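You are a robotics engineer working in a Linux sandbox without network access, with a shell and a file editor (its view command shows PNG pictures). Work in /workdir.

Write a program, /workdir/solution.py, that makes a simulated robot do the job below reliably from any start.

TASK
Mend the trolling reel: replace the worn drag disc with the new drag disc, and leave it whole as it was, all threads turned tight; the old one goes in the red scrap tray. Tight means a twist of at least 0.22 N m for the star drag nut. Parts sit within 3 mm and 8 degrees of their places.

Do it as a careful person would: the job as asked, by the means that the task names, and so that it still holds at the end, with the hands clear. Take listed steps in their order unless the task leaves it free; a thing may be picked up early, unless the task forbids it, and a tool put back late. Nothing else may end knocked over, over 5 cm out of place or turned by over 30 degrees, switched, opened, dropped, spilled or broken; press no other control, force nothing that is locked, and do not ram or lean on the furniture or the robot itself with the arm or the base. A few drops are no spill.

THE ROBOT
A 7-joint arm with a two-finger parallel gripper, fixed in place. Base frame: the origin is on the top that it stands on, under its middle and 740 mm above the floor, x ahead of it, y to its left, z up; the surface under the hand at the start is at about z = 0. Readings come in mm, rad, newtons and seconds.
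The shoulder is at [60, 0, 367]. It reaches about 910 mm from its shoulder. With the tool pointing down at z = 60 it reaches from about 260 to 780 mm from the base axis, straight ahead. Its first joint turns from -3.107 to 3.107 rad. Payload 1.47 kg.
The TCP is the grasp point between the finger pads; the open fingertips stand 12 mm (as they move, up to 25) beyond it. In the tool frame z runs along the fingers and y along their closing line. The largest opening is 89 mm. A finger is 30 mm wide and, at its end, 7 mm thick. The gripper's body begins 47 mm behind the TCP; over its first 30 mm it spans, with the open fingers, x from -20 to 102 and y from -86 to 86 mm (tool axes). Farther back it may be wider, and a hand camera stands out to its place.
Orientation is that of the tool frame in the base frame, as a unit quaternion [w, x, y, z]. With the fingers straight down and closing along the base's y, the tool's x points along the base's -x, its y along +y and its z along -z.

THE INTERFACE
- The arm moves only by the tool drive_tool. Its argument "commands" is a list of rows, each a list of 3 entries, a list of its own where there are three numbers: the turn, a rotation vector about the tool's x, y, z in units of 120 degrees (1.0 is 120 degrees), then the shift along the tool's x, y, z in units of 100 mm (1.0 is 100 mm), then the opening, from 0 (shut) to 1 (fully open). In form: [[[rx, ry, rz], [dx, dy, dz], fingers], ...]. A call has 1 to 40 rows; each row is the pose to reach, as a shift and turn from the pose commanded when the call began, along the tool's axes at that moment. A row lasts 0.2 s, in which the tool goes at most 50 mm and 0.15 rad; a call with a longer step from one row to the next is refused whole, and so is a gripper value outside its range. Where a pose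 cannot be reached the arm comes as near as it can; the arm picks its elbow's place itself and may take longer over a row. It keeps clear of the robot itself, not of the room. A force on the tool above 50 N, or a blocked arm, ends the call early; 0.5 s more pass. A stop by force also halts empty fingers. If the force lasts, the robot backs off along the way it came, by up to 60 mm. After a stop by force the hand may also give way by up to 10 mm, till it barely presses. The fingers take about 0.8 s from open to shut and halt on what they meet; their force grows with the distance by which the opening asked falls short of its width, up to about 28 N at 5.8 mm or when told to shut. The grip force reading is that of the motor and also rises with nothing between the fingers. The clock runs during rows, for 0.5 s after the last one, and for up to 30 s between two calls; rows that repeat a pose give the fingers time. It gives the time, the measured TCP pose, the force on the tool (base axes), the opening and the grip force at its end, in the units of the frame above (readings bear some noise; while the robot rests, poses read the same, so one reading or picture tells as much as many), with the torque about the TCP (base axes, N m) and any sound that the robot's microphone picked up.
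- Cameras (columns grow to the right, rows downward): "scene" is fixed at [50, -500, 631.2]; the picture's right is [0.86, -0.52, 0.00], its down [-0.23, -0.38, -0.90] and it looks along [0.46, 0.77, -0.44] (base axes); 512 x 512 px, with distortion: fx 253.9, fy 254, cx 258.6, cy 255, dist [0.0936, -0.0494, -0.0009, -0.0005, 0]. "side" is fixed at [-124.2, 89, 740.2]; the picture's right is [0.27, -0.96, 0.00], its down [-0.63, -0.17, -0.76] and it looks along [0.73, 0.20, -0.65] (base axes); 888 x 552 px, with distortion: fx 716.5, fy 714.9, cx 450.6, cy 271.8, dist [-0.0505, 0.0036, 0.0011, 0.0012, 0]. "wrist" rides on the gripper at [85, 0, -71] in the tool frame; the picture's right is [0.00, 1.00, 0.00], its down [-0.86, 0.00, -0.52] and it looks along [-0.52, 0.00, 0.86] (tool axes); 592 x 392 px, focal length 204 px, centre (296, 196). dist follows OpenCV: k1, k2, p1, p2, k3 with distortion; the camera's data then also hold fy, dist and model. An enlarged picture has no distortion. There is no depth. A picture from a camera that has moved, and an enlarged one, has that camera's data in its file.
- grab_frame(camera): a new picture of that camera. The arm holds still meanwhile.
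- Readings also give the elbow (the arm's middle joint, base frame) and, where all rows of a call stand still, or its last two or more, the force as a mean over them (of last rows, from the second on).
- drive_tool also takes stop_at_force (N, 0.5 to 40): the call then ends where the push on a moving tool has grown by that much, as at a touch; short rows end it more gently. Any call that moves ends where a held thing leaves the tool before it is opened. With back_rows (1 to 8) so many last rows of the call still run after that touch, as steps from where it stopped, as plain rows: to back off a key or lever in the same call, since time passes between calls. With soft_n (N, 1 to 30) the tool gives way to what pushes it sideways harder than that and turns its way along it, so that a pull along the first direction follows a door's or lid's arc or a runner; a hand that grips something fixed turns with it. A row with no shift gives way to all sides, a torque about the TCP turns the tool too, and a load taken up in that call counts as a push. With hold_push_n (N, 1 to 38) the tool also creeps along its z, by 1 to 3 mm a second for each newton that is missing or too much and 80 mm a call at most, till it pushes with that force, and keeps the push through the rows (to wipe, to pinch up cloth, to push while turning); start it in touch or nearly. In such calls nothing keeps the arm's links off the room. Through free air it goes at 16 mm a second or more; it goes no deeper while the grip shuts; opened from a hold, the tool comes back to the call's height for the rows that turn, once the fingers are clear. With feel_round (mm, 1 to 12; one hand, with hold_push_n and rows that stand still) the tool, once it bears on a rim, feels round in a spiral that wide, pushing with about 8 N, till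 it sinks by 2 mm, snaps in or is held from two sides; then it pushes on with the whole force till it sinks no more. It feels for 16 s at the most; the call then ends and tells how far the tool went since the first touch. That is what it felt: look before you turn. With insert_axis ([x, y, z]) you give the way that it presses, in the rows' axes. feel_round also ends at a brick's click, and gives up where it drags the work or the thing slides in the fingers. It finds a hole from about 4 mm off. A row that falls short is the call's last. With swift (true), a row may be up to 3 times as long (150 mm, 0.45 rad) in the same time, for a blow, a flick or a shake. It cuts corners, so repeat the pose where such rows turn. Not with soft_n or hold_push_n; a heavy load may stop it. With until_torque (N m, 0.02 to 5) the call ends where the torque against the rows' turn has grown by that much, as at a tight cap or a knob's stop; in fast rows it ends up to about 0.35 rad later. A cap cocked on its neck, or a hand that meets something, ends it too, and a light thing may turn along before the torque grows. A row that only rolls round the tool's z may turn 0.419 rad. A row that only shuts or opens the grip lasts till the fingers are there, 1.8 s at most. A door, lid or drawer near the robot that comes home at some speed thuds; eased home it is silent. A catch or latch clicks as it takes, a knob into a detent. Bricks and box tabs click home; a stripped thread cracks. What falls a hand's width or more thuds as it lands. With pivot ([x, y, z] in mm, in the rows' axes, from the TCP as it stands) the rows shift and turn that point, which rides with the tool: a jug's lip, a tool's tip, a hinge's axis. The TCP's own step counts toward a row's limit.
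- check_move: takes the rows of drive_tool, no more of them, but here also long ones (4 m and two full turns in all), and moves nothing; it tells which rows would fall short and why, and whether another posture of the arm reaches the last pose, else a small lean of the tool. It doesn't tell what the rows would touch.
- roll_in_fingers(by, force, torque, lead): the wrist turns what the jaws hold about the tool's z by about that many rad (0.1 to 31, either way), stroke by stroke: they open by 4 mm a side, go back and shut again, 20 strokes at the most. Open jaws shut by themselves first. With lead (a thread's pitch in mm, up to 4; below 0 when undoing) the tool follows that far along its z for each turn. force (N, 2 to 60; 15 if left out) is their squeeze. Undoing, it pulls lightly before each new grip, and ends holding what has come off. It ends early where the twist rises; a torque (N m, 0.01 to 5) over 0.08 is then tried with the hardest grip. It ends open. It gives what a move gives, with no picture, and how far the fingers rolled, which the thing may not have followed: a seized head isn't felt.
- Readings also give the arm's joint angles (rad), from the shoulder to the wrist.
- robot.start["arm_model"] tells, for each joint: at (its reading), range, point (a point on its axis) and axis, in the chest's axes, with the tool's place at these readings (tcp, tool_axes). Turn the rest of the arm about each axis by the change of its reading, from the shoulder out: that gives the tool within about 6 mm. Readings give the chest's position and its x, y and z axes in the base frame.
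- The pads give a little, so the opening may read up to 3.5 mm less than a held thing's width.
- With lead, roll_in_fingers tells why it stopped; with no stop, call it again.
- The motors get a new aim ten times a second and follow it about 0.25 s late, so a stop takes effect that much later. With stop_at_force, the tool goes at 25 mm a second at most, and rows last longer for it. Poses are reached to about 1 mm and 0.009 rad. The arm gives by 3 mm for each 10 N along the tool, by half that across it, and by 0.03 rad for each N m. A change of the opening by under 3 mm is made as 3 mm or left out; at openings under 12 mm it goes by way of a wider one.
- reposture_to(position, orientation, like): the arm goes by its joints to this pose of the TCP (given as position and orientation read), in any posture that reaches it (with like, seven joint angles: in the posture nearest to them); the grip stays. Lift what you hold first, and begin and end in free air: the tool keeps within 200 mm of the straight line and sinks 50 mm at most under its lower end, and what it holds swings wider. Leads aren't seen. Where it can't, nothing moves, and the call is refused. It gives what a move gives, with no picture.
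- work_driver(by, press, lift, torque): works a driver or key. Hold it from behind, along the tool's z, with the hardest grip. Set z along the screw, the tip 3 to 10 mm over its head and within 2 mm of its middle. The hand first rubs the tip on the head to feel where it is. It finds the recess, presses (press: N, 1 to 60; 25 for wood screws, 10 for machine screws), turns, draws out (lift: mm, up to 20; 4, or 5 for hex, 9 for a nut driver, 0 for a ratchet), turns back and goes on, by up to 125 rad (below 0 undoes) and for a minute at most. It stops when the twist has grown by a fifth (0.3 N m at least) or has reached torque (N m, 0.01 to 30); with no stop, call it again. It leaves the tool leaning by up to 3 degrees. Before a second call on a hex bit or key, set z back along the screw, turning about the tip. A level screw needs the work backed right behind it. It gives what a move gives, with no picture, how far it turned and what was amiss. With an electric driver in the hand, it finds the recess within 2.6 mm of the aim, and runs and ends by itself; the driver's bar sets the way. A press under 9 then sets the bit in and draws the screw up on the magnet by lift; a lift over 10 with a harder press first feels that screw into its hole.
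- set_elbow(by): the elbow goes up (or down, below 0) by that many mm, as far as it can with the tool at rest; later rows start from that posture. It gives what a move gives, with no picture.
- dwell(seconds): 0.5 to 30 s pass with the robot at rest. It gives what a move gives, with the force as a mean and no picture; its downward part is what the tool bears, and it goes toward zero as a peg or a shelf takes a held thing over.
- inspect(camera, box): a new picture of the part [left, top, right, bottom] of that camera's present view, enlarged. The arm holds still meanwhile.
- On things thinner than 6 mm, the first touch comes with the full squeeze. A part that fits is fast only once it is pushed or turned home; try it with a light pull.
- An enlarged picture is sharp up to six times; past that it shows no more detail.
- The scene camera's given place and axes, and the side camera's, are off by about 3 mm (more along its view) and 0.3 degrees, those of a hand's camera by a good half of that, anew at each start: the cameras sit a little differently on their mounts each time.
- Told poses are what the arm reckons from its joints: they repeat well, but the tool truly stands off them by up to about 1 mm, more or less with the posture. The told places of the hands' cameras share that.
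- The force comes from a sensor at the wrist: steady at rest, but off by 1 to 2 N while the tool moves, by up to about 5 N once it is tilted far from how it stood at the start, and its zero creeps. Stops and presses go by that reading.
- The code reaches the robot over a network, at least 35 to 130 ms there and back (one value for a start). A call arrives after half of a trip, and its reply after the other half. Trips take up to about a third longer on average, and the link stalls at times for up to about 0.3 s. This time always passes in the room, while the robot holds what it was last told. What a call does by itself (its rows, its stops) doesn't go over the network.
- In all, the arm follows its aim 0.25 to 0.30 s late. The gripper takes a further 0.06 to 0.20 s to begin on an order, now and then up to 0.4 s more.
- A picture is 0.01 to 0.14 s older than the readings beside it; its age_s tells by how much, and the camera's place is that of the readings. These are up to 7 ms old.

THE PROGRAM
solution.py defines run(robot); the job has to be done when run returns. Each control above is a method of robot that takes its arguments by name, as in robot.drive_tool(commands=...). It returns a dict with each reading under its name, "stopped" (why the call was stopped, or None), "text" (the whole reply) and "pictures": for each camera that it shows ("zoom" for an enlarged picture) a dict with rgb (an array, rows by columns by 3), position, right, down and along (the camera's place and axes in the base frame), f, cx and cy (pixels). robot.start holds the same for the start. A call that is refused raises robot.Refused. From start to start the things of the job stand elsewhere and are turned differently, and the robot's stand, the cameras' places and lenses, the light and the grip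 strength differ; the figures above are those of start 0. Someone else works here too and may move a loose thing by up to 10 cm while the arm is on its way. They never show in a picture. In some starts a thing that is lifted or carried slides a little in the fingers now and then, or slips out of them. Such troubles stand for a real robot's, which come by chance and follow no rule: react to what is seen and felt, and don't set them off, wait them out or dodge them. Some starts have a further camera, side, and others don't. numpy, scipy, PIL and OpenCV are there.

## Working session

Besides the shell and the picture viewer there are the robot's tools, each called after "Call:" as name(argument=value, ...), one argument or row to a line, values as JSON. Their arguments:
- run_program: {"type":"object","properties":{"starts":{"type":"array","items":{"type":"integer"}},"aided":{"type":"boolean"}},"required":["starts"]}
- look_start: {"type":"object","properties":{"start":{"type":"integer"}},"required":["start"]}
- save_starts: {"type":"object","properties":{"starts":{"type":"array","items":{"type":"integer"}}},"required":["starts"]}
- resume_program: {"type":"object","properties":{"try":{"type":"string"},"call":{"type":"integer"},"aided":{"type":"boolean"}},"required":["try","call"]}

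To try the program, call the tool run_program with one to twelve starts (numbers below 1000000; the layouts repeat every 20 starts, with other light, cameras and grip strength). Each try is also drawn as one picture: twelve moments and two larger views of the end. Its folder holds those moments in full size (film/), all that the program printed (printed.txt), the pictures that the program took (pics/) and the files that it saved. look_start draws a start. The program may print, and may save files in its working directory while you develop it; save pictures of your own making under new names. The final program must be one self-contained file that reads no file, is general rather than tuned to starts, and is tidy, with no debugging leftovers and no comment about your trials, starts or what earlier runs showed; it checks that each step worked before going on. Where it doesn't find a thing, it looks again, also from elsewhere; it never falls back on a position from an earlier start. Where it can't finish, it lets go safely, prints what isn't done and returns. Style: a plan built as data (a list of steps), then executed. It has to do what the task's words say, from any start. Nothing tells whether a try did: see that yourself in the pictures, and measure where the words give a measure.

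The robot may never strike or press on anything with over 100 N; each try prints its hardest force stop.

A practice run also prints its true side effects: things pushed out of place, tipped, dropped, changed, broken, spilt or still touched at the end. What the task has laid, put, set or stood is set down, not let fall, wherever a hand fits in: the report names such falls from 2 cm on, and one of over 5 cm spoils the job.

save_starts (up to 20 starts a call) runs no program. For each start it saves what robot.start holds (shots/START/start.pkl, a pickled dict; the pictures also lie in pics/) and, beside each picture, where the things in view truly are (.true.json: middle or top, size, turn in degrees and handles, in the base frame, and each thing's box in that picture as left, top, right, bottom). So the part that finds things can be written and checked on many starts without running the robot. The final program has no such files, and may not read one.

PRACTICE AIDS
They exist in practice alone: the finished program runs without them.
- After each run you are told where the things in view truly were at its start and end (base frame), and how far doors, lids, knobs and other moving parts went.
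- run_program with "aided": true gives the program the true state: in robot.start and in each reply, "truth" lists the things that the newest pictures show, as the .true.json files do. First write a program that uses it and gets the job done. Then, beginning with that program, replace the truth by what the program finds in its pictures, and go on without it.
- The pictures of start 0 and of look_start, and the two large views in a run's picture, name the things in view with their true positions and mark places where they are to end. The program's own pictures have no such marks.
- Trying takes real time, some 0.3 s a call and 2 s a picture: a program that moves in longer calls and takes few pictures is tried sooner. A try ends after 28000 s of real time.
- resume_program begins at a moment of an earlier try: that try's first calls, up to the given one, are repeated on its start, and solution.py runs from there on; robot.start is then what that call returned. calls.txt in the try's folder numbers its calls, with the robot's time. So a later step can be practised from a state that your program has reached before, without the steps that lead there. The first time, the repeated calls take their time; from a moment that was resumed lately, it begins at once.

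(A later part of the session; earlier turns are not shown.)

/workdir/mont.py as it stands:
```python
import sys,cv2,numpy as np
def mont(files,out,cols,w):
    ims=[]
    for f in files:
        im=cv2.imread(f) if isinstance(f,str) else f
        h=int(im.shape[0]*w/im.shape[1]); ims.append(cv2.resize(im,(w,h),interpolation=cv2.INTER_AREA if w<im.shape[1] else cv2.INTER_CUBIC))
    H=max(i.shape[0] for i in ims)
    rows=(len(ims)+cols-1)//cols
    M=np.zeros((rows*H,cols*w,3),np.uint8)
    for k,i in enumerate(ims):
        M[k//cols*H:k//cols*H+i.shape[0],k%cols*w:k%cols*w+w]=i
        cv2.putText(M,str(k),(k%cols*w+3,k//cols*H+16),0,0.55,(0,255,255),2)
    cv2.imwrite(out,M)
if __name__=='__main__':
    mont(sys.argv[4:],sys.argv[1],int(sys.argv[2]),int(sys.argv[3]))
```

```bash
cd /workdir; cat runs/013_start5/printed.txt | cut -c1-520 | sed -n '8,11p;13p'; python3 - <<'E'
import pickle
for s in range(20):
    st=pickle.load(open(f'/workdir/shots/{s}/start.pkl','rb')); print(s,st['joint angles'],st['chest position'])
E
```

```text
do 0.5 p [ -0.7  -0.1 124.2] yaw -18.9 F [1.8, 3.1, -0.6] Tz -0.09 w 42.0 stopped in row 5: the torque grew by the amount asked; the commanded pose is now the measured one t 59.1 []
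do 0.7 p [ -0.6   0.3 123.7] yaw -28.8 F [-1.6, -2.2, 3.7] Tz -0.43 w 42.0 stopped in row 8: the torque grew by the amount asked; the commanded pose is now the measured one t 63.4 []
do 0.9 p [ -0.6   0.3 123.4] yaw -37.5 F [1.2, 1.1, 0.0] Tz -0.34 w 42.0 stopped in row 8: the torque grew by the amount asked; the commanded pose is now the measured one t 67.6 []
do 1.2 p [  0.2   0.8 123. ] yaw -93.0 F [3.3, 1.7, -0.2] Tz 0.38 w 44.4  t 76.8 []
{'stopped': None, 'text': 'every row is in reach', 'every row is in reach': '', 'truth': [{'name': 'new drag disc', 'centre': [558.0, 307.0, 17.0], 'size': [48.0, 46.0, 6.0], 'yaw': -8.0, 'tilt': 0, 'foot_top_z': [14.0, 20.0]}, {'name': 'reel spool', 'centre': [380.0, 285.0, 63.0], 'size': [100.0, 100.0, 46.0], 'yaw': 0.0, 'tilt': 0, 'foot_top_z': [40.0, 86.0]}, {'name': 'pressure ring', 'centre': [380.0, 285.0, 82.0], 'size': [32.0, 30.0, 8.0], 'yaw': 0.0, 'tilt': 0, 'foot_top_z': [78.0, 86.0]}, {'name': 'spacer s
0 [1.014, -0.145, 0.115, 1.944, 0.017, 1.34, -2.018] [-0.0, -0.0, 367.1]
1 [1.059, -0.255, -0.48, 2.149, -0.122, 1.223, -2.503] [0.1, 0.0, 366.9]
2 [-1.833, 0.159, -0.045, 1.784, 0.009, 1.201, 1.262] [-0.0, 0.1, 367.2]
3 [-0.932, -0.304, 0.253, 2.361, 0.086, 1.075, 2.412] [0.1, 0.0, 367.0]
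4 [-1.667, -0.908, 1.192, 2.217, 0.831, 1.433, 2.321] [0.0, -0.0, 366.9]
5 [1.206, -0.679, -0.731, 2.307, -0.44, 1.393, -2.463] [0.0, -0.0, 367.1]
6 [0.621, -0.157, 0.117, 1.948, 0.019, 1.349, -2.41] [0.1, -0.0, 367.1]
7 [0.843, -0.429, 0.12, 2.424, 0.056, 1.143, -2.211] [0.1, -0.1, 367.1]
8 [0.428, 0.005, 0.105, 1.792, 0.0, 1.342, -2.608] [0.1, -0.1, 367.0]
9 [0.805, -0.281, 0.133, 2.347, 0.042, 1.073, -2.229] [0.1, -0.0, 367.3]
10 [1.648, -0.045, 0.098, 2.047, 0.003, 1.138, -1.398] [-0.0, -0.0, 367.0]
11 [0.674, 0.038, 0.129, 1.806, -0.005, 1.297, -2.337] [-0.1, -0.0, 366.9]
12 [1.117, -0.656, -0.641, 2.299, -0.379, 1.407, -2.494] [-0.0, 0.1, 366.9]
13 [0.977, -0.173, 0.112, 2.14, 0.021, 1.175, -2.063] [-0.1, -0.1, 367.1]
14 [1.541, -0.695, -1.25, 2.049, -0.665, 1.396, -2.627] [-0.0, 0.1, 366.8]
15 [0.73, -0.183, 0.101, 1.979, 0.019, 1.344, -2.318] [-0.1, -0.1, 367.0]
16 [1.176, -0.635, -0.628, 2.316, -0.361, 1.379, -2.421] [-0.1, 0.1, 367.1]
17 [1.19, -0.63, -0.62, 2.306, -0.356, 1.382, -2.403] [-0.0, -0.0, 367.0]
18 [1.265, -0.784, -0.794, 2.344, -0.534, 1.429, -2.416] [-0.2, 0.1, 367.0]
19 [-1.759, -0.939, 1.169, 2.189, 0.841, 1.485, 2.234] [0.1, 0.0, 366.9]
```

Call:
save_starts(
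  starts=[120,121,122,123,124,125,126,127,128,129,130,131,132,133,134,135,136,137,138,139],
)

```text
shots/120: start.pkl, pics/000_scene.true.json, pics/000_wrist.true.json, pics/000_side.true.json
shots/121: start.pkl, pics/000_scene.true.json, pics/000_wrist.true.json, pics/000_side.true.json
shots/122: start.pkl, pics/000_scene.true.json, pics/000_wrist.true.json, pics/000_side.true.json
shots/123: start.pkl, pics/000_scene.true.json, pics/000_wrist.true.json, pics/000_side.true.json
shots/124: start.pkl, pics/000_scene.true.json, pics/000_wrist.true.json, pics/000_side.true.json
shots/125: start.pkl, pics/000_scene.true.json, pics/000_wrist.true.json, pics/000_side.true.json
shots/126: start.pkl, pics/000_scene.true.json, pics/000_wrist.true.json, pics/000_side.true.json
shots/127: start.pkl, pics/000_scene.true.json, pics/000_wrist.true.json, pics/000_side.true.json
shots/128: start.pkl, pics/000_scene.true.json, pics/000_wrist.true.json, pics/000_side.true.json
shots/129: start.pkl, pics/000_scene.true.json, pics/000_wrist.true.json, pics/000_side.true.json
shots/130: start.pkl, pics/000_scene.true.json, pics/000_wrist.true.json, pics/000_side.true.json
shots/131: start.pkl, pics/000_scene.true.json, pics/000_wrist.true.json, pics/000_side.true.json
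shots/132: start.pkl, pics/000_scene.true.json, pics/000_wrist.true.json, pics/000_side.true.json
shots/133: start.pkl, pics/000_scene.true.json, pics/000_wrist.true.json, pics/000_side.true.json
shots/134: start.pkl, pics/000_scene.true.json, pics/000_wrist.true.json, pics/000_side.true.json
shots/135: start.pkl, pics/000_scene.true.json, pics/000_wrist.true.json, pics/000_side.true.json
shots/136: start.pkl, pics/000_scene.true.json, pics/000_wrist.true.json, pics/000_side.true.json
shots/137: start.pkl, pics/000_scene.true.json, pics/000_wrist.true.json, pics/000_side.true.json
shots/138: start.pkl, pics/000_scene.true.json, pics/000_wrist.true.json, pics/000_side.true.json
shots/139: start.pkl, pics/000_scene.true.json, pics/000_wrist.true.json, pics/000_side.true.json
```

```bash
cd /workdir; sed -n 12p runs/013_start5/printed.txt | cut -c1-700; mkdir -p src; cat > src/view.py <<'E'
class View:
    """One picture with its camera: maps places in the base frame to colours."""

    def __init__(self, picture, shift=(0.0, 0.0, 0.0)):
        self.rgb = np.asarray(picture["rgb"], np.float32)
        self.origin = np.asarray(picture["position"], float) + shift
        self.axes = np.array([picture["right"], picture["down"], picture["along"]], float)
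        self.focal = np.array([picture["f"], picture.get("fy", picture["f"])], float)
        self.centre = np.array([picture["cx"], picture["cy"]], float) - 0.5
        self.dist = list(picture.get("dist", [0] * 5))

    def pixels(self, points):
        local = (np.asarray(points, float) - self.origin) @ self.axes.T
        depth = np.maximum(local[..., 2], 1e-3)
        x, y = local[..., 0] / depth, local[..., 1] / depth
        k1, k2, p1, p2, k3 = self.dist
        r2 = x * x + y * y
        seen = r2 < 3.2
        r2 = np.minimum(r2, 3.2)
        gain = 1 + r2 * (k1 + r2 * (k2 + r2 * k3))
        bent = np.stack([x * gain + 2 * p1 * x * y + p2 * (r2 + 2 * x * x),
                         y * gain + p1 * (r2 + 2 * y * y) + 2 * p2 * x * y], -1)
        return np.where(seen[..., None], bent * self.focal + self.centre, -10.0)
E
cat > cols.py <<'E'
import numpy as np, cv2, pickle, json, glob, os
exec(open('src/view.py').read())
def load(s):
    st=pickle.load(open(f'shots/{s}/start.pkl','rb')); th={}
    for f in glob.glob(f'shots/{s}/pics/*.true.json'):
        for t in json.load(open(f))['things']: th[t['name']]=t
    return st,th
if __name__=='__main__':
  tiles=[]
  for s in sorted(map(int,os.listdir('shots'))):
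    st,th=load(s)
    c=np.array(th['spindle cap']['centre'])
    v=View(st['pictures']['scene'])
    u,w=v.pixels(c-[0,0,65]); d=np.linalg.norm(c-v.origin)
    r=100*v.focal[0]/d
    M=np.array([[r/80,0,u-r],[0,r/80,w-r]])
    tiles.append(cv2.warpAffine(v.rgb.astype(np.uint8)[...,::-1],M,(160,160),flags=cv2.WARP_INVERSE_MAP|cv2.INTER_CUBIC))
    print(s,list(st['pictures']),round(v.focal[0]/d,2),end='; ')
  from mont import mont
  mont(tiles,'v/m.png',10,160)
E
python3 cols.py
```

```text
     T star drag nut [380.0, 285.0, 107.0] -47.0 0
0 ['scene', 'wrist', 'side'] 0.26; 1 ['scene', 'wrist', 'side'] 0.23; 2 ['scene', 'wrist', 'side'] 0.42; 3 ['scene', 'wrist', 'side'] 0.41; 4 ['scene', 'wrist', 'side'] 0.28; 5 ['scene', 'wrist', 'side'] 0.26; 6 ['scene', 'wrist', 'side'] 0.38; 7 ['scene', 'wrist', 'side'] 0.27; 8 ['scene', 'wrist', 'side'] 0.26; 9 ['scene', 'wrist', 'side'] 0.24; 10 ['scene', 'wrist', 'side'] 0.38; 11 ['scene', 'wrist', 'side'] 0.22; 12 ['scene', 'wrist', 'side'] 0.27; 13 ['scene', 'wrist', 'side'] 0.22; 14 ['scene', 'wrist', 'side'] 0.3; 15 ['scene', 'wrist', 'side'] 0.27; 16 ['scene', 'wrist', 'side'] 0.22; 17 ['scene', 'wrist', 'side'] 0.26; 18 ['scene', 'wrist', 'side'] 0.22; 19 ['scene', 'wrist', 'side'] 0.35; 120 ['scene', 'wrist', 'side'] 0.25; 121 ['scene', 'wrist', 'side'] 0.26; 122 ['scene', 'wrist', 'side'] 0.34; 123 ['scene', 'wrist', 'side'] 0.42; 124 ['scene', 'wrist', 'side'] 0.23; 125 ['scene', 'wrist', 'side'] 0.27; 126 ['scene', 'wrist', 'side'] 0.38; 127 ['scene', 'wrist', 'side'] 0.28; 128 ['scene', 'wrist', 'side'] 0.29; 129 ['scene', 'wrist', 'side'] 0.27; 130 ['scene', 'wrist', 'side'] 0.38; 131 ['scene', 'wrist', 'side'] 0.26; 132 ['scene', 'wrist', 'side'] 0.24; 133 ['scene', 'wrist', 'side'] 0.27; 134 ['scene', 'wrist', 'side']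 0.43; 135 ['scene', 'wrist', 'side'] 0.24; 136 ['scene', 'wrist', 'side'] 0.23; 137 ['scene', 'wrist', 'side'] 0.22; 138 ['scene', 'wrist', 'side'] 0.26; 139 ['scene', 'wrist', 'side'] 0.27; 
```

View /workdir/v/m.png

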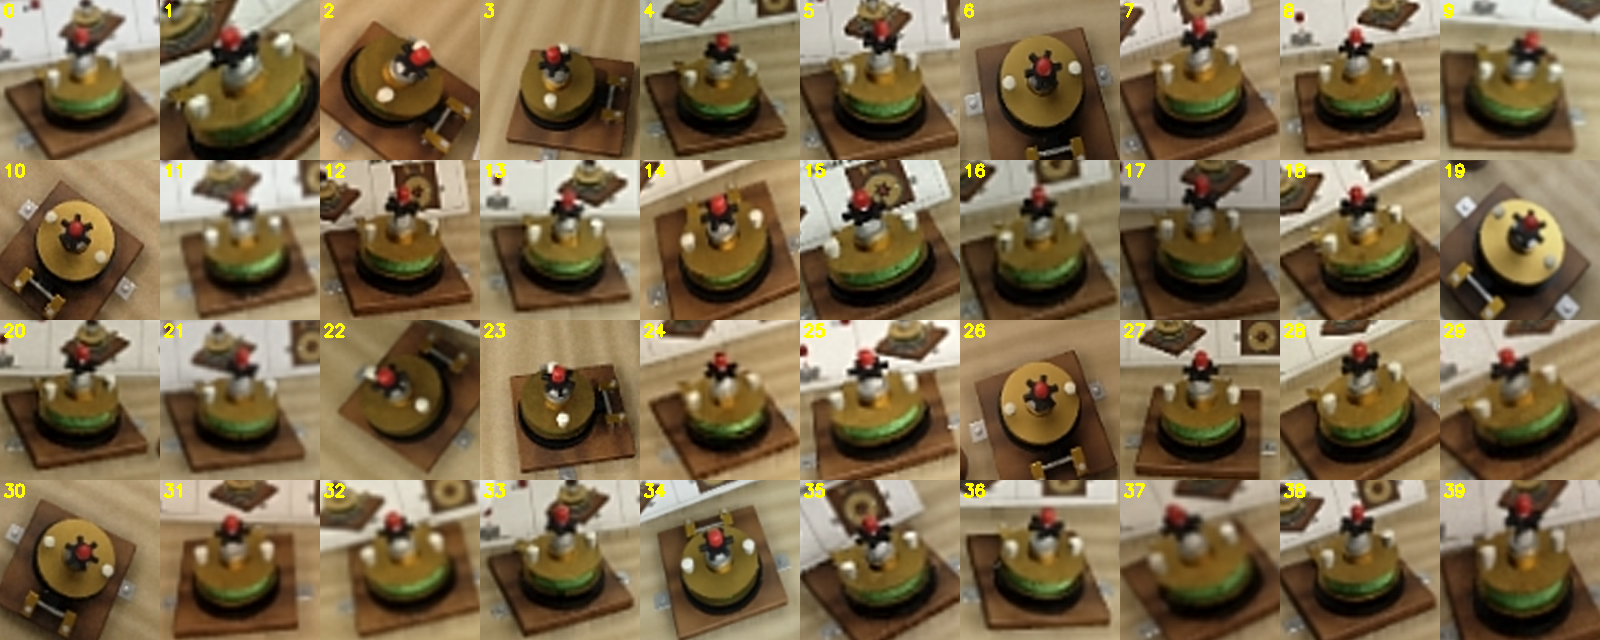

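```bash
cd /workdir; cat > src/00_head.py <<'E'
"""Mend the trolling reel: strip its spindle, swap the drag disc, build it up again.

Lengths are in mm and angles in rad, in the base frame unless a name says otherwise.
The hand's *heading* is the direction of the tool's x (the camera's side) seen from
above; its *lean* tips the hand's body towards that side, about the jaws' closing line.
"""
from dataclasses import dataclass

import cv2
import numpy as np
from scipy import ndimage, optimize
from scipy.spatial.transform import Rotation

E
cat > src/20_arm.py <<'E'
# ---------------------------------------------------------------- geometry


def wrap(angle, period=2 * np.pi):
    return (angle + period / 2) % period - period / 2


def unit(angle):
    return np.array([np.cos(angle), np.sin(angle)])


def at(xy, z):
    return np.array([xy[0], xy[1], z], float)


def distance(a, b):
    """Distance seen from above."""
    return np.linalg.norm(np.asarray(a)[..., :2] - np.asarray(b)[..., :2], axis=-1)


def bearing(place):
    """Direction from the shoulder: the heading at which the wrist is mid-range."""
    return np.arctan2(place[1] - SHOULDER[1], place[0] - SHOULDER[0])


def attitude(heading, lean=0.0):
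    """The tool's axes, as columns."""
    return Rotation.from_euler("ZXY", [heading, np.pi, -lean]).as_matrix()


def fingertip(opening):
    """How far the fingertips stand beyond the TCP; they swing forward as they shut."""
    return np.interp(opening, [20, 32, 42, 48, 56, 70, 89], [25.3, 24.8, 24.1, 23.2, 22.0, 18.7, 12.2])


# ---------------------------------------------------------------- the arm


class Arm:
    """Absolute moves on top of drive_tool, whose rows count from the commanded pose."""

    def __init__(self, robot):
        self.robot = robot
        self.reading = robot.start
        self.jaws = min(1.0, self.width / MAX_OPENING)
        self.aim, self.aim_axes = self.position, self.axes

    @property
    def position(self):
        return np.array(self.reading["position"], float)

    @property
    def axes(self):
        w, x, y, z = self.reading["orientation"]
        return Rotation.from_quat([x, y, z, w]).as_matrix()

    @property
    def width(self):
        return self.reading["width"]

    @property
    def heading(self):
        """The heading, unwound so that it also tells which way the wrist is rolled."""
        rough = bearing(self.position) - self.reading["joint angles"][6]
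        return rough + wrap(np.arctan2(self.aim_axes[0, 1], -self.aim_axes[1, 1]) - rough)

    @property
    def lean(self):
        return np.arctan2(-self.aim_axes[2, 0], -self.aim_axes[2, 2])

    def row(self, position, axes):
        turn = Rotation.from_matrix(self.aim_axes.T @ axes).as_rotvec()
        shift = self.aim_axes.T @ (position - self.aim)
        return [(turn / ROW_TURN).tolist(), (shift / ROW_SHIFT).tolist(), self.jaws]

    def drive(self, rows, **options):
        """Run rows; tells whether they ran to their end."""
        self.reading = self.robot.drive_tool(commands=rows, **options)
        return not self.reading["stopped"]

    def trust_reading(self, share=1.0):
        """Draw the record of the commanded pose towards the measured one."""
        self.aim = self.aim + share * (self.position - self.aim)
        turn = Rotation.from_matrix(self.aim_axes.T @ self.axes).as_rotvec()
        self.aim_axes = self.aim_axes @ Rotation.from_rotvec(share * turn).as_matrix()

    def follow(self, poses, **options):
        """Go through poses, one a row; tells whether the last one was reached."""
        for first in range(0, len(poses), ROWS_A_CALL):
            batch = poses[first:first + ROWS_A_CALL]
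            if self.drive([self.row(*pose) for pose in batch], **options):
                self.aim, self.aim_axes = batch[-1]
                continue
            if "row's line" in self.reading["stopped"]:
                line = batch[-1][0] - self.aim
                self.aim = self.aim + line * ((self.position - self.aim) @ line) / max(line @ line, 1e-6)
            else:
                self.trust_reading()
            return False
        return True

    def line(self, start, end, step):
        """Poses from one (position, heading, lean) to another, in rows that the arm accepts."""
        turn = np.hypot(end[1] - start[1], end[2] - start[2])
        count = int(np.ceil(max(np.linalg.norm(end[0] - start[0]) / step, turn / 0.125, 1e-6)))
        return [(start[0] + (end[0] - start[0]) * k,
                 attitude(start[1] + (end[1] - start[1]) * k, start[2] + (end[2] - start[2]) * k))
                for k in np.arange(1, count + 1) / count]

    def route(self, stops, step):
        poses, here = [], (self.aim, self.heading, self.lean)
        for position, heading, lean in stops:
            if heading is None:
                heading = here[1]
            else:
                heading = bearing(position) + wrap(heading - bearing(position))
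            there = (np.asarray(position, float), heading, here[2] if lean is None else lean)
            poses += self.line(here, there, step)
            poses.append(poses[-1])
            here = there
        return poses

    def travel(self, *stops, step=40.0):
        """Go through free air by way of stops (position, heading, lean); None keeps an angle."""
        done = self.follow(self.route(stops, step))
        if done:
            off = np.linalg.norm(self.position - self.aim)
            self.trust_reading(1.0 if off > 2.0 else 0.25)
            done = off < 8.0
        return done

    def slide(self, position, force, step=5.0):
        """Go straight without turning, till the push has grown by force; tells whether it arrived."""
        position = np.asarray(position, float)
        count = int(np.clip(np.ceil(np.linalg.norm(position - self.aim) / step), 1, ROWS_A_CALL))
        poses = [(self.aim + (position - self.aim) * k / count, self.aim_axes) for k in range(1, count + 1)]
        return self.follow(poses, stop_at_force=force)

    def set_jaws(self, opening):
        """The opening for the rows to come."""
        self.jaws = float(np.clip(opening / MAX_OPENING, 0.0, 1.0))

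    def grip(self, opening):
        self.set_jaws(opening)
        self.drive([self.row(self.aim, self.aim_axes)])

E
cat > src/30_view.py <<'E'
# ---------------------------------------------------------------- pictures


class View:
    """One picture with its camera: relates places in the base frame to pixels."""

    def __init__(self, picture, hand=False, shift=0.0):
        self.rgb = np.asarray(picture["rgb"], np.float32)
        self.origin = np.asarray(picture["position"], float) + shift
        self.axes = np.array([picture["right"], picture["down"], picture["along"]], float)
        self.focal = np.array([picture["f"], picture.get("fy", picture["f"])], float)
        self.centre = np.array([picture["cx"], picture["cy"]], float) - 0.5
        self.dist = list(picture.get("dist", [0.0] * 5))
        self.last_row = self.rgb.shape[0] - 1
        if hand:
            self.last_row = min(self.last_row, self.centre[1] + FINGERS_BELOW * self.focal[1])

    def pixels(self, points):
        local = (np.asarray(points, float) - self.origin) @ self.axes.T
        depth = np.maximum(local[..., 2], 1e-3)
        x, y = local[..., 0] / depth, local[..., 1] / depth
        k1, k2, p1, p2, k3 = self.dist
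        r2 = np.minimum(x * x + y * y, 3.2)
        gain = 1 + r2 * (k1 + r2 * (k2 + r2 * k3))
        bent = np.stack([x * gain + 2 * p1 * x * y + p2 * (r2 + 2 * x * x),
                         y * gain + p1 * (r2 + 2 * y * y) + 2 * p2 * x * y], -1)
        return np.where((r2 < 3.2)[..., None], bent * self.focal + self.centre, -10.0)

    def shows(self, pixels):
        u, v = pixels[..., 0], pixels[..., 1]
        return (u >= 0) & (u <= self.rgb.shape[1] - 1) & (v >= 0) & (v <= self.last_row)

    def colours(self, points):
        """The colours at a 2-d array of points, and which of them are in view."""
        pixels = self.pixels(points).astype(np.float32)
        rgb = cv2.remap(self.rgb, pixels, None, cv2.INTER_LINEAR, borderMode=cv2.BORDER_REPLICATE)
        return rgb, self.shows(pixels)

    def carried(self, point, z):
        """Where the line of sight through a point meets the level z."""
        ray = np.asarray(point, float) - self.origin
        return self.origin + ray * (z - self.origin[2]) / ray[2]


def grid(centre, reach, cell, z=0.0):
    """A level square of points; the first index runs along x, the second along y."""
    steps = np.arange(-round(reach / cell), round(reach / cell) + 1) * cell
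    x, y = np.meshgrid(centre[0] + steps, centre[1] + steps, indexing="ij")
    return np.stack([x, y, np.full_like(x, z)], -1)


def circles(centre, z, radii, count=72):
    """Points on level circles: one row a direction, one column a radius."""
    ways = unit(np.arange(count) * 2 * np.pi / count).T
    xy = np.asarray(centre)[:2] + ways[:, None] * np.atleast_1d(radii)[None, :, None]
    return np.concatenate([xy, np.full(xy.shape[:2] + (1,), z)], -1)


def redness(rgb):
    return (rgb[..., 0] - rgb[..., 1]) / (rgb[..., 0] + rgb[..., 1] + 20)


def peaks(score, floor, apart, most):
    """Indices of the highest local maxima."""
    found = np.argwhere((score == ndimage.maximum_filter(score, apart)) & (score > floor))
    return [tuple(i) for i in found[np.argsort(-score[tuple(found.T)])[:most]]]


def likeness(view, xy, model):
    """How well a stack of coloured cylinders standing at xy explains the picture, up to 1."""
    outlines = [view.pixels(np.concatenate([circles(xy, z, radius, 24)[:, 0] for z in (foot, top)]))
                for radius, foot, top, _ in model]
    every = np.concatenate(outlines)
    if view.shows(every).mean() < 0.7 or every.min() == -10.0:
        return 0.0
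    low = np.maximum(np.floor(every.min(0)).astype(int) - 1, 0)
    high = np.minimum(np.ceil(every.max(0)).astype(int) + 2, [view.rgb.shape[1], int(view.last_row)])
    seen = view.rgb[low[1]:high[1], low[0]:high[0]]
    label = np.zeros(seen.shape[:2], np.uint8)
    for index, outline in enumerate(outlines, 1):
        cv2.fillConvexPoly(label, cv2.convexHull(((outline - low) * 16).astype(np.int32)), index, shift=4)
    inside = label[label > 0]
    weight = np.bincount(inside)[inside, None] ** -0.5

    def features(rgb):
        light = rgb.mean(1, keepdims=True)
        values = np.hstack([0.4 * light, rgb - light])
        values = (values - (values * weight).sum(0) / weight.sum()) * np.sqrt(weight)
        return values / (np.linalg.norm(values) + 1e-6)

    drawn = np.array([colour for *_, colour in model], float)[inside - 1]
    return float((features(drawn) * features(seen[label > 0])).sum())


def spot_reel(views):
    """The reel's rough place: the red speck under which the pictures show the rest of it."""
    best, place = 0.0, None
    for view in views:
        points = grid((0, 0), 800, 5.0, 128.0)
        rgb, shown = view.colours(points)
        red = ndimage.gaussian_filter(redness(rgb), 0.8) * shown * (distance(points, SHOULDER) < MAX_REACH)
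        for index in peaks(red, 0.15, 7, 40):
            xy = points[index][:2]
            scores = [likeness(other, xy, REEL_MODEL) for other in views]
            if max(scores) > 0.6 and sum(s * s for s in scores if s > 0) > best:
                best, place = sum(s * s for s in scores if s > 0), xy
    return place


def spot_tray(view, reel):
    """The red tray's middle and the direction of its long side, or None."""
    points = grid(reel, 600, 2.5, TRAY_RIM)
    rgb, shown = view.colours(points)
    red = ndimage.gaussian_filter(redness(rgb), 0.7) * shown
    best, found = np.inf, None
    for level in (0.34, 0.28, 0.22):
        labels, count = ndimage.label(ndimage.binary_opening(ndimage.binary_fill_holes(red > level), iterations=2))
        for label in np.flatnonzero(np.bincount(labels.ravel())[1:] * 2.5 ** 2 > 6000) + 1:
            patch = points[labels == label][:, :2].astype(np.float32)
            middle, sides, turn = cv2.minAreaRect(patch)
            misfit = np.abs(np.sort(sides) - TRAY_SIZE).max()
            filled = len(patch) * 2.5 ** 2 / np.prod(sides)
            if misfit < min(best, 45) and filled > 0.8 and distance(middle, reel) > 90:
                best, found = misfit, (np.array(middle), np.radians(turn + 90 * (sides[0] < sides[1])))
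    return found

E
cat > src/10_const.py <<'E'
SHOULDER = np.array([60.0, 0.0])
MAX_REACH = 760.0
MAX_OPENING = 89.0
ROW_TURN, ROW_SHIFT, ROWS_A_CALL = np.radians(120), 100.0, 24
CAMERA_OUT = 85.0        # the hand camera's place along the tool's x
FINGERS_BELOW = 0.06     # the fingers show below this slope in the hand camera

TRAY_SIZE, TRAY_RIM, TRAY_FLOOR = (90.0, 110.0), 22.0, 4.0

# The whole reel as cylinders (radius, foot, top, colour), from the bottom up.
REEL_MODEL = [
    (68, 0, 18, (100, 62, 35)), (56, 18, 34, (15, 15, 15)), (50, 40, 43, (100, 80, 20)),
    (44, 43, 62, (80, 130, 55)), (50, 62, 66, (135, 105, 35)), (18, 66, 78, (160, 115, 30)),
    (16, 78, 86, (140, 135, 125)), (10, 86, 100, (170, 170, 165)), (17, 100, 114, (30, 30, 30)),
    (8, 119, 135, (175, 45, 40)),
]

E
cat > build.sh <<'E'
#!/bin/bash
cd /workdir; cat src/[0-9]*.py "$@" > solution.py
E
chmod +x build.sh; rm src/view.py; cat > common.py <<'E'
import glob,os,pickle,json,time
exec(''.join(open(f).read() for f in sorted(glob.glob('/workdir/src/[0-9]*.py'))))
from mont import mont
np.set_printoptions(suppress=True,precision=2)
def load(s):
    st=pickle.load(open(f'/workdir/shots/{s}/start.pkl','rb')); th={}
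    for f in glob.glob(f'/workdir/shots/{s}/pics/*.true.json'):
        for t in json.load(open(f))['things']: th[t['name']]=t
    return st,th
def pic(f):
    d=json.load(open(f[:-4]+'.json')); d['rgb']=cv2.imread(f)[...,::-1].copy(); return d
E
cat > t1.py <<'E'
from common import *
print(attitude(-np.pi/2,np.radians(30)))
for s in sorted(map(int,os.listdir('shots'))):
    st,th=load(s); c=np.array(th['spindle cap']['centre'][:2]); tr=th['red scrap tray inside']
    V={k:View(p,k=='wrist') for k,p in st['pictures'].items()}
    t=time.time(); out=[]
    for ks in (['scene'],['scene','wrist'],['scene','wrist','side']):
        r=spot_reel([V[k] for k in ks]); out.append(None if r is None else round(float(distance(r,c))))
    t=time.time()-t
    trs=[spot_tray(v,c) for v in V.values()]
    print(s,out,[round(likeness(v,c,REEL_MODEL),2) for v in V.values()],'tray',[None if x is None else (round(float(distance(x[0],tr['top']))),round(np.degrees(wrap(x[1]-np.radians(tr['yaw']),np.pi)))) for x in trs],round(t,1))
E
python3 t1.py
```

```text
[[ 0.   -1.   -0.  ]
 [-0.87 -0.    0.5 ]
 [-0.5   0.   -0.87]]
0 [None, None, None] [0.66, 0.57, 0.72] tray [(12, 0), None, (9, 0)] 0.2
1 [None, 0, 0] [0.59, 0.72, 0.65] tray [(24, -1), None, (8, 3)] 0.3
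2 [5, 5, 5] [0.5, 0.0, 0.67] tray [(5, 0), None, (8, 0)] 0.2
3 [None, 5, 5] [0.63, 0.59, 0.68] tray [(1, 0), None, (7, 0)] 0.3
4 [None, 5, 5] [0.72, 0.78, 0.65] tray [(21, 0), None, (3, 0)] 0.3
5 [None, None, 7] [0.65, 0.71, 0.82] tray [(7, 0), (7, 0), (9, 1)] 0.3
6 [2, 2, 2] [0.61, 0.0, 0.78] tray [(2, 0), (2, 0), (7, 0)] 0.2
7 [None, 0, 0] [0.51, 0.64, 0.77] tray [(4, 2), None, (8, 0)] 0.3
8 [None, 0, 0] [0.63, 0.64, 0.75] tray [(8, 1), (13, 0), (4, 1)] 0.3
9 [None, 5, 5] [0.69, 0.59, 0.7] tray [(16, 0), None, (21, 0)] 0.2
10 [None, None, 7] [0.37, 0.0, 0.74] tray [(8, 4), None, (13, 0)] 0.2
11 [None, 0, 0] [0.66, 0.58, 0.78] tray [(14, -3), None, (6, 0)] 0.2
12 [0, 0, 0] [0.67, 0.69, 0.81] tray [(12, 0), None, (8, 0)] 0.4
13 [None, None, 5] [0.58, 0.53, 0.77] tray [(9, 1), None, (8, 0)] 0.2
14 [None, None, 0] [0.65, 0.6, 0.62] tray [(5, 0), None, (5, 0)] 0.3
15 [11, 0, 0] [0.71, 0.6, 0.64] tray [(22, -1), None, (5, -1)] 0.3
16 [None, 7, 5] [0.72, 0.73, 0.67] tray [(22, 88), None, (1, 0)] 0.3
17 [None, 0, 0] [0.6, 0.72, 0.8] tray [(8, 0), None, (5, 0)] 0.3
18 [None, 5, 0] [0.54, 0.68, 0.66] tray [(11, 3), None, (0, 0)] 0.3
19 [None, None, 0] [0.55, 0.0, 0.79] tray [(4, 0), None, (3, 0)] 0.2
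120 [None, None, 5] [0.5, 0.57, 0.71] tray [(7, -1), None, (6, 0)] 0.3
121 [7, 5, 5] [0.72, 0.62, 0.76] tray [(16, 1), None, (2, 1)] 0.3
122 [11, 11, 11] [0.28, 0.0, 0.72] tray [(13, 0), None, (4, 0)] 0.3
123 [None, 0, 0] [0.57, 0.73, 0.79] tray [(2, 0), (7, 0), (10, 0)] 0.3
124 [None, 5, 5] [0.61, 0.65, 0.67] tray [(13, 0), (25, 89), (9, -1)] 0.3
125 [None, 7, 7] [0.68, 0.66, 0.72] tray [(9, 1), (8, 0), (7, 0)] 0.3
126 [None, None, 4] [0.63, 0.0, 0.8] tray [(4, 0), (8, 0), (4, 0)] 0.3
127 [None, None, None] [0.7, 0.0, 0.76] tray [(18, -1), None, (5, 0)] 0.3
128 [None, 5, 5] [0.62, 0.79, 0.73] tray [(6, 1), None, (8, 1)] 0.3
129 [None, 0, 0] [0.7, 0.55, 0.79] tray [(15, 2), None, (6, 0)] 0.3
130 [None, None, 5] [0.39, 0.0, 0.67] tray [(7, 1), None, (5, 0)] 0.2
131 [None, None, None] [0.63, 0.0, 0.7] tray [(17, -3), None, (5, 0)] 0.3
132 [None, None, 7] [0.55, 0.6, 0.79] tray [(7, 0), None, (5, 1)] 0.3
133 [None, 0, 0] [0.53, 0.75, 0.7] tray [(5, 3), None, (1, 0)] 0.3
134 [None, 0, 0] [0.73, 0.67, 0.76] tray [(5, 0), (5, -1), (10, 0)] 0.2
135 [None, 5, 5] [0.71, 0.72, 0.79] tray [(20, 89), None, (6, -1)] 0.3
136 [None, None, 0] [0.53, 0.6, 0.77] tray [(3, -1), None, (8, 0)] 0.2
137 [None, None, None] [0.66, 0.22, 0.71] tray [(5, 89), (23, -90), (9, 0)] 0.3
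138 [None, None, 5] [0.66, 0.58, 0.71] tray [(12, 1), None, (4, 0)] 0.3
139 [None, 0, 0] [0.73, 0.58, 0.67] tray [(17, -1), None, (6, 0)] 0.3
```

```bash
cd /workdir; ls; ls runs; cat build.sh; cat src/00_head.py src/10_const.py src/20_arm.py
```

```text
build.sh
cols.py
common.py
lib0.py
mont.py
pics
runs
shots
solution.py
sp.sh
src
start0
summ.py
t1.py
tail.py
v
002_start0
003_start5
004_start5
005_start5
006_start5
007_start5
008_start5
009_start5
010_start5
011_start5
012_start5
013_start5
#!/bin/bash
cd /workdir; cat src/[0-9]*.py "$@" > solution.py
"""Mend the trolling reel: strip its spindle, swap the drag disc, build it up again.

Lengths are in mm and angles in rad, in the base frame unless a name says otherwise.
The hand's *heading* is the direction of the tool's x (the camera's side) seen from
above; its *lean* tips the hand's body towards that side, about the jaws' closing line.
"""
from dataclasses import dataclass

import cv2
import numpy as np
from scipy import ndimage, optimize
from scipy.spatial.transform import Rotation

SHOULDER = np.array([60.0, 0.0])
MAX_REACH = 760.0
MAX_OPENING = 89.0
ROW_TURN, ROW_SHIFT, ROWS_A_CALL = np.radians(120), 100.0, 24
CAMERA_OUT = 85.0        # the hand camera's place along the tool's x
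FINGERS_BELOW = 0.06     # the fingers show below this slope in the hand camera

TRAY_SIZE, TRAY_RIM, TRAY_FLOOR = (90.0, 110.0), 22.0, 4.0

# The whole reel as cylinders (radius, foot, top, colour), from the bottom up.
REEL_MODEL = [
    (68, 0, 18, (100, 62, 35)), (56, 18, 34, (15, 15, 15)), (50, 40, 43, (100, 80, 20)),
    (44, 43, 62, (80, 130, 55)), (50, 62, 66, (135, 105, 35)), (18, 66, 78, (160, 115, 30)),
    (16, 78, 86, (140, 135, 125)), (10, 86, 100, (170, 170, 165)), (17, 100, 114, (30, 30, 30)),
    (8, 119, 135, (175, 45, 40)),
]

# ---------------------------------------------------------------- geometry


def wrap(angle, period=2 * np.pi):
    return (angle + period / 2) % period - period / 2


def unit(angle):
    return np.array([np.cos(angle), np.sin(angle)])


def at(xy, z):
    return np.array([xy[0], xy[1], z], float)


def distance(a, b):
    """Distance seen from above."""
    return np.linalg.norm(np.asarray(a)[..., :2] - np.asarray(b)[..., :2], axis=-1)


def bearing(place):
    """Direction from the shoulder: the heading at which the wrist is mid-range."""
    return np.arctan2(place[1] - SHOULDER[1], place[0] - SHOULDER[0])


def attitude(heading, lean=0.0):
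    """The tool's axes, as columns."""
    return Rotation.from_euler("ZXY", [heading, np.pi, -lean]).as_matrix()


def fingertip(opening):
    """How far the fingertips stand beyond the TCP; they swing forward as they shut."""
    return np.interp(opening, [20, 32, 42, 48, 56, 70, 89], [25.3, 24.8, 24.1, 23.2, 22.0, 18.7, 12.2])


# ---------------------------------------------------------------- the arm


class Arm:
    """Absolute moves on top of drive_tool, whose rows count from the commanded pose."""

    def __init__(self, robot):
        self.robot = robot
        self.reading = robot.start
        self.jaws = min(1.0, self.width / MAX_OPENING)
        self.aim, self.aim_axes = self.position, self.axes

    @property
    def position(self):
        return np.array(self.reading["position"], float)

    @property
    def axes(self):
        w, x, y, z = self.reading["orientation"]
        return Rotation.from_quat([x, y, z, w]).as_matrix()

    @property
    def width(self):
        return self.reading["width"]

    @property
    def heading(self):
        """The heading, unwound so that it also tells which way the wrist is rolled."""
        rough = bearing(self.position) - self.reading["joint angles"][6]
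        return rough + wrap(np.arctan2(self.aim_axes[0, 1], -self.aim_axes[1, 1]) - rough)

    @property
    def lean(self):
        return np.arctan2(-self.aim_axes[2, 0], -self.aim_axes[2, 2])

    def row(self, position, axes):
        turn = Rotation.from_matrix(self.aim_axes.T @ axes).as_rotvec()
        shift = self.aim_axes.T @ (position - self.aim)
        return [(turn / ROW_TURN).tolist(), (shift / ROW_SHIFT).tolist(), self.jaws]

    def drive(self, rows, **options):
        """Run rows; tells whether they ran to their end."""
        self.reading = self.robot.drive_tool(commands=rows, **options)
        return not self.reading["stopped"]

    def trust_reading(self, share=1.0):
        """Draw the record of the commanded pose towards the measured one."""
        self.aim = self.aim + share * (self.position - self.aim)
        turn = Rotation.from_matrix(self.aim_axes.T @ self.axes).as_rotvec()
        self.aim_axes = self.aim_axes @ Rotation.from_rotvec(share * turn).as_matrix()

    def follow(self, poses, **options):
        """Go through poses, one a row; tells whether the last one was reached."""
        for first in range(0, len(poses), ROWS_A_CALL):
            batch = poses[first:first + ROWS_A_CALL]
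            if self.drive([self.row(*pose) for pose in batch], **options):
                self.aim, self.aim_axes = batch[-1]
                continue
            if "row's line" in self.reading["stopped"]:
                line = batch[-1][0] - self.aim
                self.aim = self.aim + line * ((self.position - self.aim) @ line) / max(line @ line, 1e-6)
            else:
                self.trust_reading()
            return False
        return True

    def line(self, start, end, step):
        """Poses from one (position, heading, lean) to another, in rows that the arm accepts."""
        turn = np.hypot(end[1] - start[1], end[2] - start[2])
        count = int(np.ceil(max(np.linalg.norm(end[0] - start[0]) / step, turn / 0.125, 1e-6)))
        return [(start[0] + (end[0] - start[0]) * k,
                 attitude(start[1] + (end[1] - start[1]) * k, start[2] + (end[2] - start[2]) * k))
                for k in np.arange(1, count + 1) / count]

    def route(self, stops, step):
        poses, here = [], (self.aim, self.heading, self.lean)
        for position, heading, lean in stops:
            if heading is None:
                heading = here[1]
            else:
                heading = bearing(position) + wrap(heading - bearing(position))
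            there = (np.asarray(position, float), heading, here[2] if lean is None else lean)
            poses += self.line(here, there, step)
            poses.append(poses[-1])
            here = there
        return poses

    def travel(self, *stops, step=40.0):
        """Go through free air by way of stops (position, heading, lean); None keeps an angle."""
        done = self.follow(self.route(stops, step))
        if done:
            off = np.linalg.norm(self.position - self.aim)
            self.trust_reading(1.0 if off > 2.0 else 0.25)
            done = off < 8.0
        return done

    def slide(self, position, force, step=5.0):
        """Go straight without turning, till the push has grown by force; tells whether it arrived."""
        position = np.asarray(position, float)
        count = int(np.clip(np.ceil(np.linalg.norm(position - self.aim) / step), 1, ROWS_A_CALL))
        poses = [(self.aim + (position - self.aim) * k / count, self.aim_axes) for k in range(1, count + 1)]
        return self.follow(poses, stop_at_force=force)

    def set_jaws(self, opening):
        """The opening for the rows to come."""
        self.jaws = float(np.clip(opening / MAX_OPENING, 0.0, 1.0))

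    def grip(self, opening):
        self.set_jaws(opening)
        self.drive([self.row(self.aim, self.aim_axes)])
```

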